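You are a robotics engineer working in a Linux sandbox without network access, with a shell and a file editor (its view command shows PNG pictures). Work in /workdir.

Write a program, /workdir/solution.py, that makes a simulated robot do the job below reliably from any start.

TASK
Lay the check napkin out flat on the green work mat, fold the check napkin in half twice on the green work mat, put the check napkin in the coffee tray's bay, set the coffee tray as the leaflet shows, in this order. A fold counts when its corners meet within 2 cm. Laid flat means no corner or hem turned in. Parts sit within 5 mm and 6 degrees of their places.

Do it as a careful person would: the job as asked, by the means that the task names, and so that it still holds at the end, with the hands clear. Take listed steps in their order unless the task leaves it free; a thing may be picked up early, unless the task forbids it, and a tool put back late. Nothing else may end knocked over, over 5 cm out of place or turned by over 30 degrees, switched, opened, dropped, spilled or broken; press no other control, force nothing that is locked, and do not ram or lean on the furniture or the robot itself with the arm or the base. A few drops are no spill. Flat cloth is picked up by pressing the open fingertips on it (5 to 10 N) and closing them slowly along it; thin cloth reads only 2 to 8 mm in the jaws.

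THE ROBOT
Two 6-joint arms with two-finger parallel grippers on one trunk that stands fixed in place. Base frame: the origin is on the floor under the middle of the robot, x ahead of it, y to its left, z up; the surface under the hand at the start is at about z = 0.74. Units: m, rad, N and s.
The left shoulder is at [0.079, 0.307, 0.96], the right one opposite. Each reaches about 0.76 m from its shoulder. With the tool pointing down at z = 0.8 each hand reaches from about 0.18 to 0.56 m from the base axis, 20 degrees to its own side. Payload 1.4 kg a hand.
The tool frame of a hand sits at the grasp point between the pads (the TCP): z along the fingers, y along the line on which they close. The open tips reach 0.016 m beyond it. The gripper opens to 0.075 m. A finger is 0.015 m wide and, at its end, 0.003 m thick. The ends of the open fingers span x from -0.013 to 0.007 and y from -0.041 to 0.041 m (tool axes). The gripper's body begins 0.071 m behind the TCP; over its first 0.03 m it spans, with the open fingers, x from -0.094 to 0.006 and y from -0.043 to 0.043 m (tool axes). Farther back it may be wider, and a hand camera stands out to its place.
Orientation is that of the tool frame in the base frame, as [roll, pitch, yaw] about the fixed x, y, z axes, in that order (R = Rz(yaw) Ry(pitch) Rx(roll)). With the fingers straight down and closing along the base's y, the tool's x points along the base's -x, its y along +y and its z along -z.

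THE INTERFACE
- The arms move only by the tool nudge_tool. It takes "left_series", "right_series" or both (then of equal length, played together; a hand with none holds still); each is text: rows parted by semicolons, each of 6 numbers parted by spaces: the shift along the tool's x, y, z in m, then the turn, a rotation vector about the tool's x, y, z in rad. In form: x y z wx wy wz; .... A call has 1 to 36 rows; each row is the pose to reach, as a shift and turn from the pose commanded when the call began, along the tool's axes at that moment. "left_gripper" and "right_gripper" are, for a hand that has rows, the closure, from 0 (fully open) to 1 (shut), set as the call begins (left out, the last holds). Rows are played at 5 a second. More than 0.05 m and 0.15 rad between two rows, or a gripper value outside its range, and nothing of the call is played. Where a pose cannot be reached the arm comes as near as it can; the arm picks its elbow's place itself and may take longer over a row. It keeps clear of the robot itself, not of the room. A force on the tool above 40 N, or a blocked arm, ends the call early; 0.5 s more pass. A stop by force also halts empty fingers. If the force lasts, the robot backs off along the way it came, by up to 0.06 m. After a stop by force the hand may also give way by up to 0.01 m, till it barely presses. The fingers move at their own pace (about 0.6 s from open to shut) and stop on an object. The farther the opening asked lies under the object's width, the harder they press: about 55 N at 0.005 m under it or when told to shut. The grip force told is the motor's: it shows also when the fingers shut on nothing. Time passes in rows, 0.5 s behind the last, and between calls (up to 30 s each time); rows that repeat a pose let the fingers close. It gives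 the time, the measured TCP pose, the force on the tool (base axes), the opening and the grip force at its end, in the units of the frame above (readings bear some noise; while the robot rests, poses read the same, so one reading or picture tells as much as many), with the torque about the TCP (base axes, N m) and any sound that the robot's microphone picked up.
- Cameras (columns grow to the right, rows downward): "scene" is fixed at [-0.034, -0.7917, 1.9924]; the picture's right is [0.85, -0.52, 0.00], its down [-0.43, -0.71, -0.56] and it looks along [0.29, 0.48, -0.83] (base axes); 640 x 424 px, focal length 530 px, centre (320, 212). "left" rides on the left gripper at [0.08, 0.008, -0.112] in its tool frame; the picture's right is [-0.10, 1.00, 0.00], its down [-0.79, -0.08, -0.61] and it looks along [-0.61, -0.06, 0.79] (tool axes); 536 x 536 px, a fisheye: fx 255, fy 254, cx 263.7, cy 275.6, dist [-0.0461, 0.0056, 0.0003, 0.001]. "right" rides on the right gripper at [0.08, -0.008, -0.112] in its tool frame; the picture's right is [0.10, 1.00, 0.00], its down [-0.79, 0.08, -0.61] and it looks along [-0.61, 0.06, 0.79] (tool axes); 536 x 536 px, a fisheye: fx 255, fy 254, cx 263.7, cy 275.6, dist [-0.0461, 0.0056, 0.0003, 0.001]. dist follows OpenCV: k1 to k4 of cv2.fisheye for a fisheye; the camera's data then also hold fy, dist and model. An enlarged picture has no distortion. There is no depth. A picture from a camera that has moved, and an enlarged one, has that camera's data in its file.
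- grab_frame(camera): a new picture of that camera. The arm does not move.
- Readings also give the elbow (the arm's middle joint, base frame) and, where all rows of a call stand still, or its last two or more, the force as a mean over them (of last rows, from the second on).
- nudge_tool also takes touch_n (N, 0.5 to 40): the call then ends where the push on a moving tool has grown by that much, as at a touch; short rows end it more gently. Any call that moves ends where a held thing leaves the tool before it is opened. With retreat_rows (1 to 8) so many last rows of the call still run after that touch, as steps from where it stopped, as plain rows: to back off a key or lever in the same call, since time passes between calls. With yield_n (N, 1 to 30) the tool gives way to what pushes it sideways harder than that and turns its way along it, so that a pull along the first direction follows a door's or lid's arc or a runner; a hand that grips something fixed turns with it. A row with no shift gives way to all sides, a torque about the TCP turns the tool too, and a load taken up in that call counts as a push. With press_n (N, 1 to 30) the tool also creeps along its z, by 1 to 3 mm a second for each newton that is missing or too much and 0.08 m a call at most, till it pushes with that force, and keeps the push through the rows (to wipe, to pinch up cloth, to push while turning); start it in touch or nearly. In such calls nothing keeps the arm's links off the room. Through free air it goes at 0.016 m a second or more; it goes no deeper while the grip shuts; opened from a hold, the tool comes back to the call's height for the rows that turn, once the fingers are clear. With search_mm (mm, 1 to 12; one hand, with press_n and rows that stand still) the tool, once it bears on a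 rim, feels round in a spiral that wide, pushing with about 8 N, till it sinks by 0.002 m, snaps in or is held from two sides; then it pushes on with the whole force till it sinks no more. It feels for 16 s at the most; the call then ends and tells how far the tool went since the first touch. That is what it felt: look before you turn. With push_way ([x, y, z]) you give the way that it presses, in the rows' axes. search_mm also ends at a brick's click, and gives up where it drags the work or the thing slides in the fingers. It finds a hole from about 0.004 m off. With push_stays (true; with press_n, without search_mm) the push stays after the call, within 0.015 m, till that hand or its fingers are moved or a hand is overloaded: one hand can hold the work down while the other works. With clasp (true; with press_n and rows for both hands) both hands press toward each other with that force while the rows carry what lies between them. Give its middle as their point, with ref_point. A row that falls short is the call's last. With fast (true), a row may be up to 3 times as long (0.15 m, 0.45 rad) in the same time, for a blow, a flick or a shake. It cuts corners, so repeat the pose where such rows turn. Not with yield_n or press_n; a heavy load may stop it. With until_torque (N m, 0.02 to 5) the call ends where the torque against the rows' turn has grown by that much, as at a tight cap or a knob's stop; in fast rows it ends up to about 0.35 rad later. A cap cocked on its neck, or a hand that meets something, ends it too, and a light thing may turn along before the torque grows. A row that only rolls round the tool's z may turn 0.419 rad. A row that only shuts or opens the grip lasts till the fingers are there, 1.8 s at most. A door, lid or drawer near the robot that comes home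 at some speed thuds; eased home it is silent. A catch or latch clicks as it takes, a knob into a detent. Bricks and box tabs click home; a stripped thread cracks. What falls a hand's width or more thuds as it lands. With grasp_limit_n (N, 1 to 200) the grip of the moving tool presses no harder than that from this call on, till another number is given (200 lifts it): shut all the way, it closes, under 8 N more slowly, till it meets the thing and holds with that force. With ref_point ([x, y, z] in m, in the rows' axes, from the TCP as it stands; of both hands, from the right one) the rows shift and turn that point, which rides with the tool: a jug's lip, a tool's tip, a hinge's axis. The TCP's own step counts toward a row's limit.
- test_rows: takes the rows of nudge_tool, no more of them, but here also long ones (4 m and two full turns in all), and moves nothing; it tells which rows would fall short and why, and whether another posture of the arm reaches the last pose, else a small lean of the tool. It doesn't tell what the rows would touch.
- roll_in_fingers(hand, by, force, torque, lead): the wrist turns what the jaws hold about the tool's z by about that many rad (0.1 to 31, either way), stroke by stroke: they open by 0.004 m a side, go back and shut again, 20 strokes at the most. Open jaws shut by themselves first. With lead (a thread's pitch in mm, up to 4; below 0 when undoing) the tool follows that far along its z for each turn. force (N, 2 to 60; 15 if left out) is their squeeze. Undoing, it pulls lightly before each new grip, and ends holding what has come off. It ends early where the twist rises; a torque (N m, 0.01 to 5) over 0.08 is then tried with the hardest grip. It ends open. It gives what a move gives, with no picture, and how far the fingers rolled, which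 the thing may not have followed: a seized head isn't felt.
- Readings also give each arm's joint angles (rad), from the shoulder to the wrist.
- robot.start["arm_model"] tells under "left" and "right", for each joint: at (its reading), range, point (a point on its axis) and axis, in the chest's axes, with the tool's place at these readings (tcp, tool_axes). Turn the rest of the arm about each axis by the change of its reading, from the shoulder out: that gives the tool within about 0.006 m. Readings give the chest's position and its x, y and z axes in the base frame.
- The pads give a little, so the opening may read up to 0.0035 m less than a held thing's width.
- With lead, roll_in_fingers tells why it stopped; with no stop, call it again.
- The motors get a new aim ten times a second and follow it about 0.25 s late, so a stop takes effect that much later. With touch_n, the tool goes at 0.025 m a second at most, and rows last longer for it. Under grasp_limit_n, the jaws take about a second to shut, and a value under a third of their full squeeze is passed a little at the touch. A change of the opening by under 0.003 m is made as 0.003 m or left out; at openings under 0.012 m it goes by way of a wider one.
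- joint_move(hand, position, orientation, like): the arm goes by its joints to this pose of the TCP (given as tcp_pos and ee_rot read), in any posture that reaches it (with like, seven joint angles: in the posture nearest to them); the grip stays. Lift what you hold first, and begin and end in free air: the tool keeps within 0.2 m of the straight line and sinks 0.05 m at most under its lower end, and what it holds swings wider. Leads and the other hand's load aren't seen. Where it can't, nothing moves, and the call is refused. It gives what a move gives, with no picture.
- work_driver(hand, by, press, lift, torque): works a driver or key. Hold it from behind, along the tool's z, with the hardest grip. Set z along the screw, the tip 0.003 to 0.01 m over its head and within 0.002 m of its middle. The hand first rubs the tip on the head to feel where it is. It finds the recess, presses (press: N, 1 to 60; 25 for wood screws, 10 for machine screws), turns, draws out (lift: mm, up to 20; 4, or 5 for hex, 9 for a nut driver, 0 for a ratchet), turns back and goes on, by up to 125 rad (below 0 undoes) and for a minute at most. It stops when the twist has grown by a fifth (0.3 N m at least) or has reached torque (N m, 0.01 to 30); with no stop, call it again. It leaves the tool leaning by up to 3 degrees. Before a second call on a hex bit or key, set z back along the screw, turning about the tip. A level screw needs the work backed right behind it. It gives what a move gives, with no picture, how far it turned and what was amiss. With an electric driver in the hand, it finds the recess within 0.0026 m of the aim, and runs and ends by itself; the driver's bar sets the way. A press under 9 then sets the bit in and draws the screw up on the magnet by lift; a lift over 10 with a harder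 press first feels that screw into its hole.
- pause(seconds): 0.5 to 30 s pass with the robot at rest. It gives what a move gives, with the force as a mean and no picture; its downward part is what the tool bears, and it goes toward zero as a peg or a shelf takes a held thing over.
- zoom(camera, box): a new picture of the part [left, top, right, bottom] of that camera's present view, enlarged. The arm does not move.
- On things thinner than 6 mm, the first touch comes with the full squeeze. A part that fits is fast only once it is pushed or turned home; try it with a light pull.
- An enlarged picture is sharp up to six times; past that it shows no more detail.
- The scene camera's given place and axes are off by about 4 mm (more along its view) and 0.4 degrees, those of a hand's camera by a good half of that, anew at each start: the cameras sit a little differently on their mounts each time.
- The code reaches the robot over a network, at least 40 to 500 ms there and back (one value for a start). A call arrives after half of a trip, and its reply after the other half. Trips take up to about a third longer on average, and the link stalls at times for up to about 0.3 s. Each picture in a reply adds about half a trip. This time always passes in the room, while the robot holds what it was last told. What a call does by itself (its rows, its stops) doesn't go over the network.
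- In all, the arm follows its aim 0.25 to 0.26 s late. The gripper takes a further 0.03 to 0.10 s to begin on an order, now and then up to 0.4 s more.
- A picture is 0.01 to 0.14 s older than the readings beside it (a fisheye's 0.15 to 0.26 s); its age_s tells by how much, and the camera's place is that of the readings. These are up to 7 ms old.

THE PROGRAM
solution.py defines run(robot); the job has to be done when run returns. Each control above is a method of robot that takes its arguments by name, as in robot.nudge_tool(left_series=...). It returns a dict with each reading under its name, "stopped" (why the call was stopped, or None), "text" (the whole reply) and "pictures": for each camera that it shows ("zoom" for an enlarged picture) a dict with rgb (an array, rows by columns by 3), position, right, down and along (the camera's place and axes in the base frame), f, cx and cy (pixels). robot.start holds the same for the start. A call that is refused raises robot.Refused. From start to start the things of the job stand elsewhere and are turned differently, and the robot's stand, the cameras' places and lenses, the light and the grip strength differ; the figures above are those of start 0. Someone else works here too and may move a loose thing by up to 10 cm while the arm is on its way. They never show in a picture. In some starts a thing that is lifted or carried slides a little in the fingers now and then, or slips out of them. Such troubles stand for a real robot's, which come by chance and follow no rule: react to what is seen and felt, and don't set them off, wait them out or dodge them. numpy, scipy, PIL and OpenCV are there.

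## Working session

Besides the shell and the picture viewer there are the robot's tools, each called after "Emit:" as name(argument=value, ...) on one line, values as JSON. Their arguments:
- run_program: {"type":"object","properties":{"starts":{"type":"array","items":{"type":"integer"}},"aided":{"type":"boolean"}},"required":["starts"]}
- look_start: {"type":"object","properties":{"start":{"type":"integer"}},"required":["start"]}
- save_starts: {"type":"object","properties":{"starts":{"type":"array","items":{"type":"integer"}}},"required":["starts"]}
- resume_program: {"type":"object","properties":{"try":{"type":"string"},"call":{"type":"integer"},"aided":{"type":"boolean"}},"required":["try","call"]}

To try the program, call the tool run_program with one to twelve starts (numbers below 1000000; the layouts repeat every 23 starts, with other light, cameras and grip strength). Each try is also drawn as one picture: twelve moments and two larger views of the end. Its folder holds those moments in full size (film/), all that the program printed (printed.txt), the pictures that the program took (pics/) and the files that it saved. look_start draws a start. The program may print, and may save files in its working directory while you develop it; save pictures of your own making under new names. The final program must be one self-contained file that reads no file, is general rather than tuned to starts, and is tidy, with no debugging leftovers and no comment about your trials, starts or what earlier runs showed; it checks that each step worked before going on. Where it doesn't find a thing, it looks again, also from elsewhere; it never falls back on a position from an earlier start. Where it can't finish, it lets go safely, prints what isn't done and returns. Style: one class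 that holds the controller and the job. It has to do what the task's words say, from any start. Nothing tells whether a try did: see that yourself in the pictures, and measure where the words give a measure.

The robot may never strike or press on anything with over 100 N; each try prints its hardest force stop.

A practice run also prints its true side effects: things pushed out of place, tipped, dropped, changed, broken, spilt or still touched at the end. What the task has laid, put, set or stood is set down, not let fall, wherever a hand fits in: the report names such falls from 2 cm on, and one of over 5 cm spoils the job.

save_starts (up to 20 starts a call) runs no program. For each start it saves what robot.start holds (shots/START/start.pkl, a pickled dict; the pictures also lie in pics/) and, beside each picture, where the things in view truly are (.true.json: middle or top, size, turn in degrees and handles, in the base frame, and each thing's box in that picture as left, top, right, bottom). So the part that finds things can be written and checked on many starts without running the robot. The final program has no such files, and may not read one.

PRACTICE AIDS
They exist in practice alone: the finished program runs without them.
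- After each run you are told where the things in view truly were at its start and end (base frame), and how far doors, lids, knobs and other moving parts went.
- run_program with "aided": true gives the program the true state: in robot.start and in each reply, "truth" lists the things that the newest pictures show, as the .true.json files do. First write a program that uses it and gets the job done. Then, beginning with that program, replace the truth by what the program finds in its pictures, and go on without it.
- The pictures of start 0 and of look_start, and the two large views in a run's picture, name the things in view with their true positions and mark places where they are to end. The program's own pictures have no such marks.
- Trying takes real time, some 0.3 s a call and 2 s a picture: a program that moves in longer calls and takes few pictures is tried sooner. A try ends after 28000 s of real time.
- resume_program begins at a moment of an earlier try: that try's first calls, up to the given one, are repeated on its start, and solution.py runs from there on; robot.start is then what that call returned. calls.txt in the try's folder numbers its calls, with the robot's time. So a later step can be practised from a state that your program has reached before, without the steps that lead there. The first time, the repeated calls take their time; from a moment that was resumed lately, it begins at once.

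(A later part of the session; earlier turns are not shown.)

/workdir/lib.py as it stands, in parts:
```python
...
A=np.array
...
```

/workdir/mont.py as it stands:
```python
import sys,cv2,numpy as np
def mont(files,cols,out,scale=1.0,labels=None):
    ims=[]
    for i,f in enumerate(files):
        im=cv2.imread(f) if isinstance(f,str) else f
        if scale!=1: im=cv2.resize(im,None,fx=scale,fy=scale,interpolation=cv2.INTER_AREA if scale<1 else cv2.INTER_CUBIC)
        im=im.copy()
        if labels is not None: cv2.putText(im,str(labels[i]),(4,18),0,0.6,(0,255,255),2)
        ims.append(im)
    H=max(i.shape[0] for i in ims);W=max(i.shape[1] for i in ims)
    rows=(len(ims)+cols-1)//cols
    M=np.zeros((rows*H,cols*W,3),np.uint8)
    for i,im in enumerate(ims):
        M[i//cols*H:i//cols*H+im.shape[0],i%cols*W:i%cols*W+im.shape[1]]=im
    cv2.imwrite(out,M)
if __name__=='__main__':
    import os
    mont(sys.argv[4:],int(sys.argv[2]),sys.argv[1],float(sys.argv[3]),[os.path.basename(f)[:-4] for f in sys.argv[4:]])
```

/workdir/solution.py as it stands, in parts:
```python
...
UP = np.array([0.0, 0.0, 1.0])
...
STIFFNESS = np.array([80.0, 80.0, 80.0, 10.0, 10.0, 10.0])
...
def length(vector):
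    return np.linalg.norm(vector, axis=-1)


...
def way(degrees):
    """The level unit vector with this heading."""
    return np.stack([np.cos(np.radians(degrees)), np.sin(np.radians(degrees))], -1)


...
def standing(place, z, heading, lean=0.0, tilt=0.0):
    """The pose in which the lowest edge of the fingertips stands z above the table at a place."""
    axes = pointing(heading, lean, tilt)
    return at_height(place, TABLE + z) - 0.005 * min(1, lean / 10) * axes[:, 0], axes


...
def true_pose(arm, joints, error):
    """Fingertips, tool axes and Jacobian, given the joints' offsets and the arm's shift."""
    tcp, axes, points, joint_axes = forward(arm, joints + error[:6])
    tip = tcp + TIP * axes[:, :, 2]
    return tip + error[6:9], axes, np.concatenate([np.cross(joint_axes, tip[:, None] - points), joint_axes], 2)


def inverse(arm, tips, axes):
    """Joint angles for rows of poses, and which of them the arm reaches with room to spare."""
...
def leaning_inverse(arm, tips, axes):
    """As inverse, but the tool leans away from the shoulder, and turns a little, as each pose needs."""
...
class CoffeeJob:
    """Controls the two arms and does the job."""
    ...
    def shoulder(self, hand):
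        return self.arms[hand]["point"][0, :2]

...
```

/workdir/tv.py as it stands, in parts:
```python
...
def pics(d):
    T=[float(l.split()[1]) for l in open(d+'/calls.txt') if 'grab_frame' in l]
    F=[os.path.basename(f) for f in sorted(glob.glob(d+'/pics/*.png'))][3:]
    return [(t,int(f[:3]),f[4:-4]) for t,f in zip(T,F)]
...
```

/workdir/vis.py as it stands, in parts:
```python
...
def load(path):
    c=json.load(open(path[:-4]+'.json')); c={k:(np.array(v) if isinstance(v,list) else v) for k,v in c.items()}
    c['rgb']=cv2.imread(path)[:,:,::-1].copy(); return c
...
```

View /workdir/v/a.png

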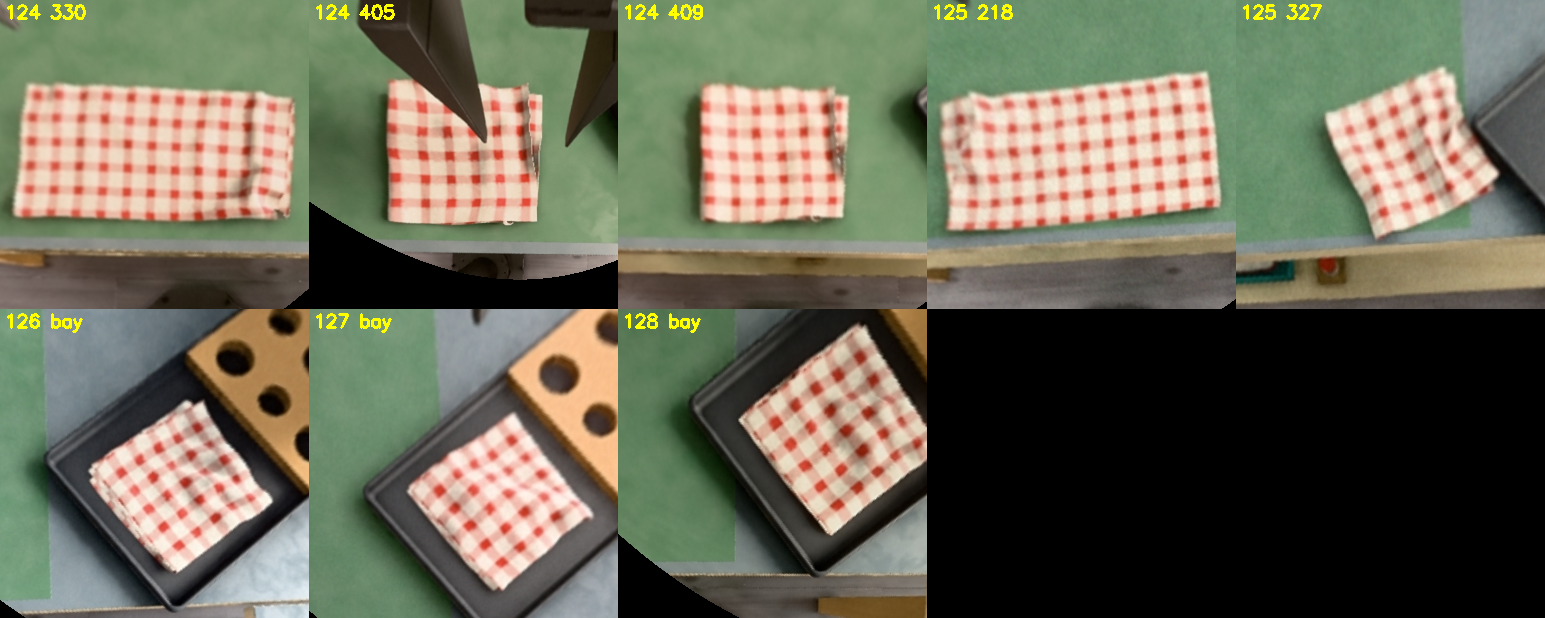

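```bash
cd /workdir; awk '$2>219 && $2<328' runs/120_start125/calls.txt | cut -c1-110 | tail -42; ls runs/120_start125/film; cat > t206.py <<'EOF'
from tv import *
ims=[];names=[]
for d,lo,hi in (('runs/120_start125',250,328),('runs/117_start102',630,701)):
    for t,n,c in [p for p in pics(d) if lo<=p[0]<=hi][-3:]:
        ims.append(cv2.resize(cv2.imread(f'{d}/pics/{n:03d}_{c}.png'),(380,380))); names.append('%s %d'%(d[-3:],t))
    f=sorted(glob.glob(d+'/film/*'))[6 if '125' in d else 7]; ims.append(cv2.resize(cv2.imread(f),(380,380))); names.append(os.path.basename(f))
mont(ims,4,'v/a.png',1,names)
EOF
python3 t206.py
```

```text
168 253.2 s nudge_tool
169 255.1 s nudge_tool
170 256.3 s pause
171 256.7 s grab_frame
172 257.9 s nudge_tool
173 258.9 s nudge_tool
174 260.0 s nudge_tool
175 264.8 s nudge_tool
176 265.7 s nudge_tool
177 266.6 s nudge_tool
178 267.8 s nudge_tool
179 269.6 s nudge_tool
180 274.1 s nudge_tool
181 275.7 s nudge_tool
182 279.2 s nudge_tool
183 280.9 s nudge_tool
184 282.8 s nudge_tool
185 284.4 s nudge_tool
186 287.9 s nudge_tool
187 289.6 s nudge_tool
188 291.4 s nudge_tool
189 292.9 s nudge_tool
190 296.5 s nudge_tool
191 298.0 s nudge_tool
192 302.8 s nudge_tool
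193 304.0 s pause
194 304.2 s grab_frame
195 307.5 s nudge_tool
196 308.8 s pause
197 309.0 s grab_frame
198 311.4 s nudge_tool
199 312.6 s pause
200 312.9 s grab_frame
201 317.0 s nudge_tool
202 318.2 s pause
203 318.5 s grab_frame
204 320.4 s nudge_tool
205 321.6 s pause
206 321.8 s grab_frame
207 326.1 s nudge_tool
208 327.3 s pause
209 327.6 s grab_frame
00_0s.png
01_22s.png
02_57s.png
03_79s.png
04_105s.png
05_146s.png
06_186s.png
07_255s.png
08_320s.png
09_401s.png
10_554s.png
11_599s.png
```

View /workdir/v/a.png

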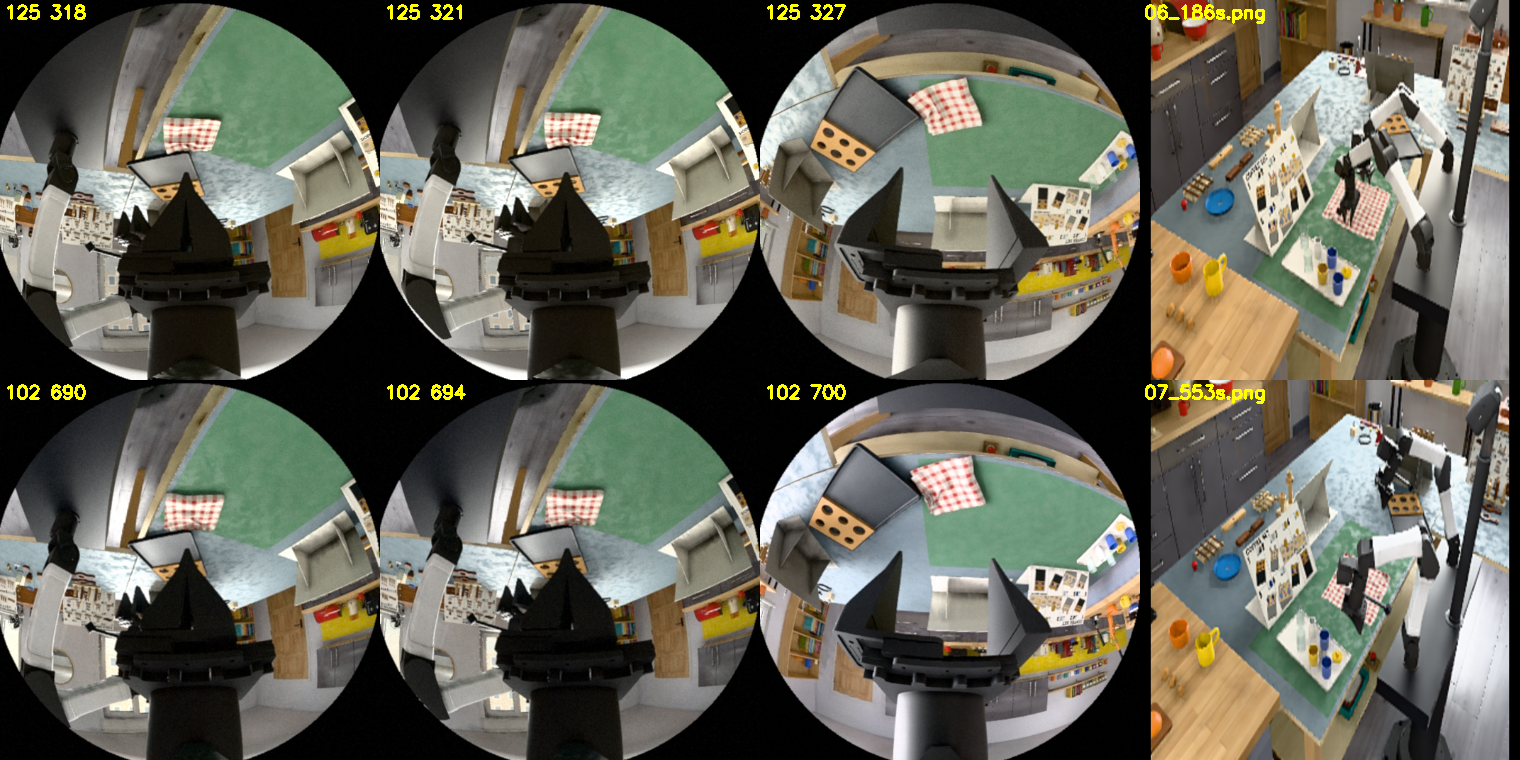

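```bash
cd /workdir; cat > t207.py <<'EOF'
import glob,pickle,json
from lib import A
exec(open('solution.py').read())
f=sorted(glob.glob('runs/113_start70/state_v*.pkl'))[0]
for edge in (.265,.275,.315,.322):
    j=CoffeeJob.__new__(CoffeeJob); j.__dict__.update(pickle.load(open(f,'rb')))
    x=max(edge+.03,.305); fa=A([x,np.sqrt(.497**2-(x+.066)**2)-.415]); arm=j.arms['left']
    for aside in (.055,0,-.055):
        hem=fa+[.082+aside,-.164]; tip,axes=standing(hem+.145*way(90),.003,0,tilt=-45)
        q,ok=leaning_inverse(arm,tip[None],axes[None]); t,ax,J=true_pose(arm,q,arm['error'])
        bend=J[0][...,:3]@(-9*UP)/STIFFNESS
        print(edge,aside,tip.round(3),'d %.2f'%length(tip[:2]-j.shoulder('left')),inverse(arm,tip[None],axes[None])[1],ok,'z',ax[0][:,2].round(2),'q',(q[0]+bend).round(2),'lo',(q[0]+bend-arm['low']).min().round(2),'hi',(arm['high']-q[0]-bend).min().round(2))
S={}
for g in glob.glob('shots/*/pics/*scene*.true.json')+glob.glob('shots/*/*scene*.true.json'):
    T=json.load(open(g)); T=T['things'] if isinstance(T,dict) else T
    for t in T:
        if t['name']=='check napkin': S[int(g.split('/')[1])%23]=round(t['middle'][0],2)
print(sorted(S.items()))
EOF
python3 t207.py
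```

```text
0.265 0.055 [ 0.442 -0.103  0.743] d 0.56 [ True] [ True] z [ 0.   -0.71 -0.71] q [0.56 1.23 1.21 0.41 1.03 0.72] lo 0.72 hi 0.73
0.265 0 [ 0.387 -0.103  0.743] d 0.52 [ True] [ True] z [ 0.   -0.71 -0.71] q [0.62 1.06 1.56 0.19 1.06 0.78] lo 0.93 hi 0.9
0.265 -0.055 [ 0.332 -0.103  0.743] d 0.49 [ True] [ True] z [ 0.   -0.71 -0.71] q [0.7  0.94 1.83 0.   1.09 0.86] lo 0.96 hi 1.02
0.275 0.055 [ 0.442 -0.103  0.743] d 0.56 [ True] [ True] z [ 0.   -0.71 -0.71] q [0.56 1.23 1.21 0.41 1.03 0.72] lo 0.72 hi 0.73
0.275 0 [ 0.387 -0.103  0.743] d 0.52 [ True] [ True] z [ 0.   -0.71 -0.71] q [0.62 1.06 1.56 0.19 1.06 0.78] lo 0.93 hi 0.9
0.275 -0.055 [ 0.332 -0.103  0.743] d 0.49 [ True] [ True] z [ 0.   -0.71 -0.71] q [0.7  0.94 1.83 0.   1.09 0.86] lo 0.96 hi 1.02
0.315 0.055 [ 0.482 -0.155  0.743] d 0.62 [False] [ True] z [ 0.02 -0.73 -0.68] q [0.6  1.57 0.55 0.68 1.04 0.76] lo 0.06 hi 0.39
0.315 0 [ 0.427 -0.155  0.743] d 0.58 [ True] [ True] z [ 0.   -0.71 -0.71] q [0.66 1.29 1.09 0.43 1.08 0.82] lo 0.6 hi 0.67
0.315 -0.055 [ 0.372 -0.155  0.743] d 0.55 [ True] [ True] z [ 0.   -0.71 -0.71] q [0.73 1.12 1.45 0.2  1.11 0.89] lo 0.96 hi 0.84
0.322 0.055 [ 0.489 -0.165  0.743] d 0.63 [False] [ True] z [ 0.07 -0.78 -0.62] q [0.6  1.52 0.7  0.48 1.01 0.78] lo 0.21 hi 0.44
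0.322 0 [ 0.434 -0.165  0.743] d 0.60 [ True] [ True] z [ 0.   -0.71 -0.71] q [0.66 1.36 0.96 0.49 1.08 0.83] lo 0.48 hi 0.6
0.322 -0.055 [ 0.379 -0.165  0.743] d 0.56 [ True] [ True] z [ 0.   -0.71 -0.71] q [0.73 1.16 1.36 0.25 1.11 0.89] lo 0.88 hi 0.79
Traceback (most recent call last):
  File "/workdir/t207.py", line 17, in <module>
    if t['name']=='check napkin': S[int(g.split('/')[1])%23]=round(t['middle'][0],2)
                                                                   ~^^^^^^^^^^
KeyError: 'middle'
```

```bash
cd /workdir; cat > t208.py <<'EOF'
import glob,json
S={}
for g in glob.glob('shots/*/**/*.true.json',recursive=True):
    T=json.load(open(g)); T=T['things'] if isinstance(T,dict) else T
    for t in T:
        if t['name']=='green work mat': S[int(g.split('/')[1])%23]=(t.get('top') or t.get('middle') or str(t))[:2] if ('top' in t or 'middle' in t) else str(t)[:120]
for k,v in sorted(S.items()): print(k,[s for s in range(100,129) if s%23==k],v)
EOF
python3 t208.py
```

```text
1 [116] [0.52, 0.05]
2 [117] [0.52, -0.05]
3 [118] [0.47, 0.05]
4 [119] [0.52, 0.05]
6 [121] [0.52, -0.05]
10 [102, 125] [0.57, 0.1]
12 [104, 127] [0.42, 0.05]
15 [107] [0.52, 0.05]
17 [109] [0.52, 0.0]
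```

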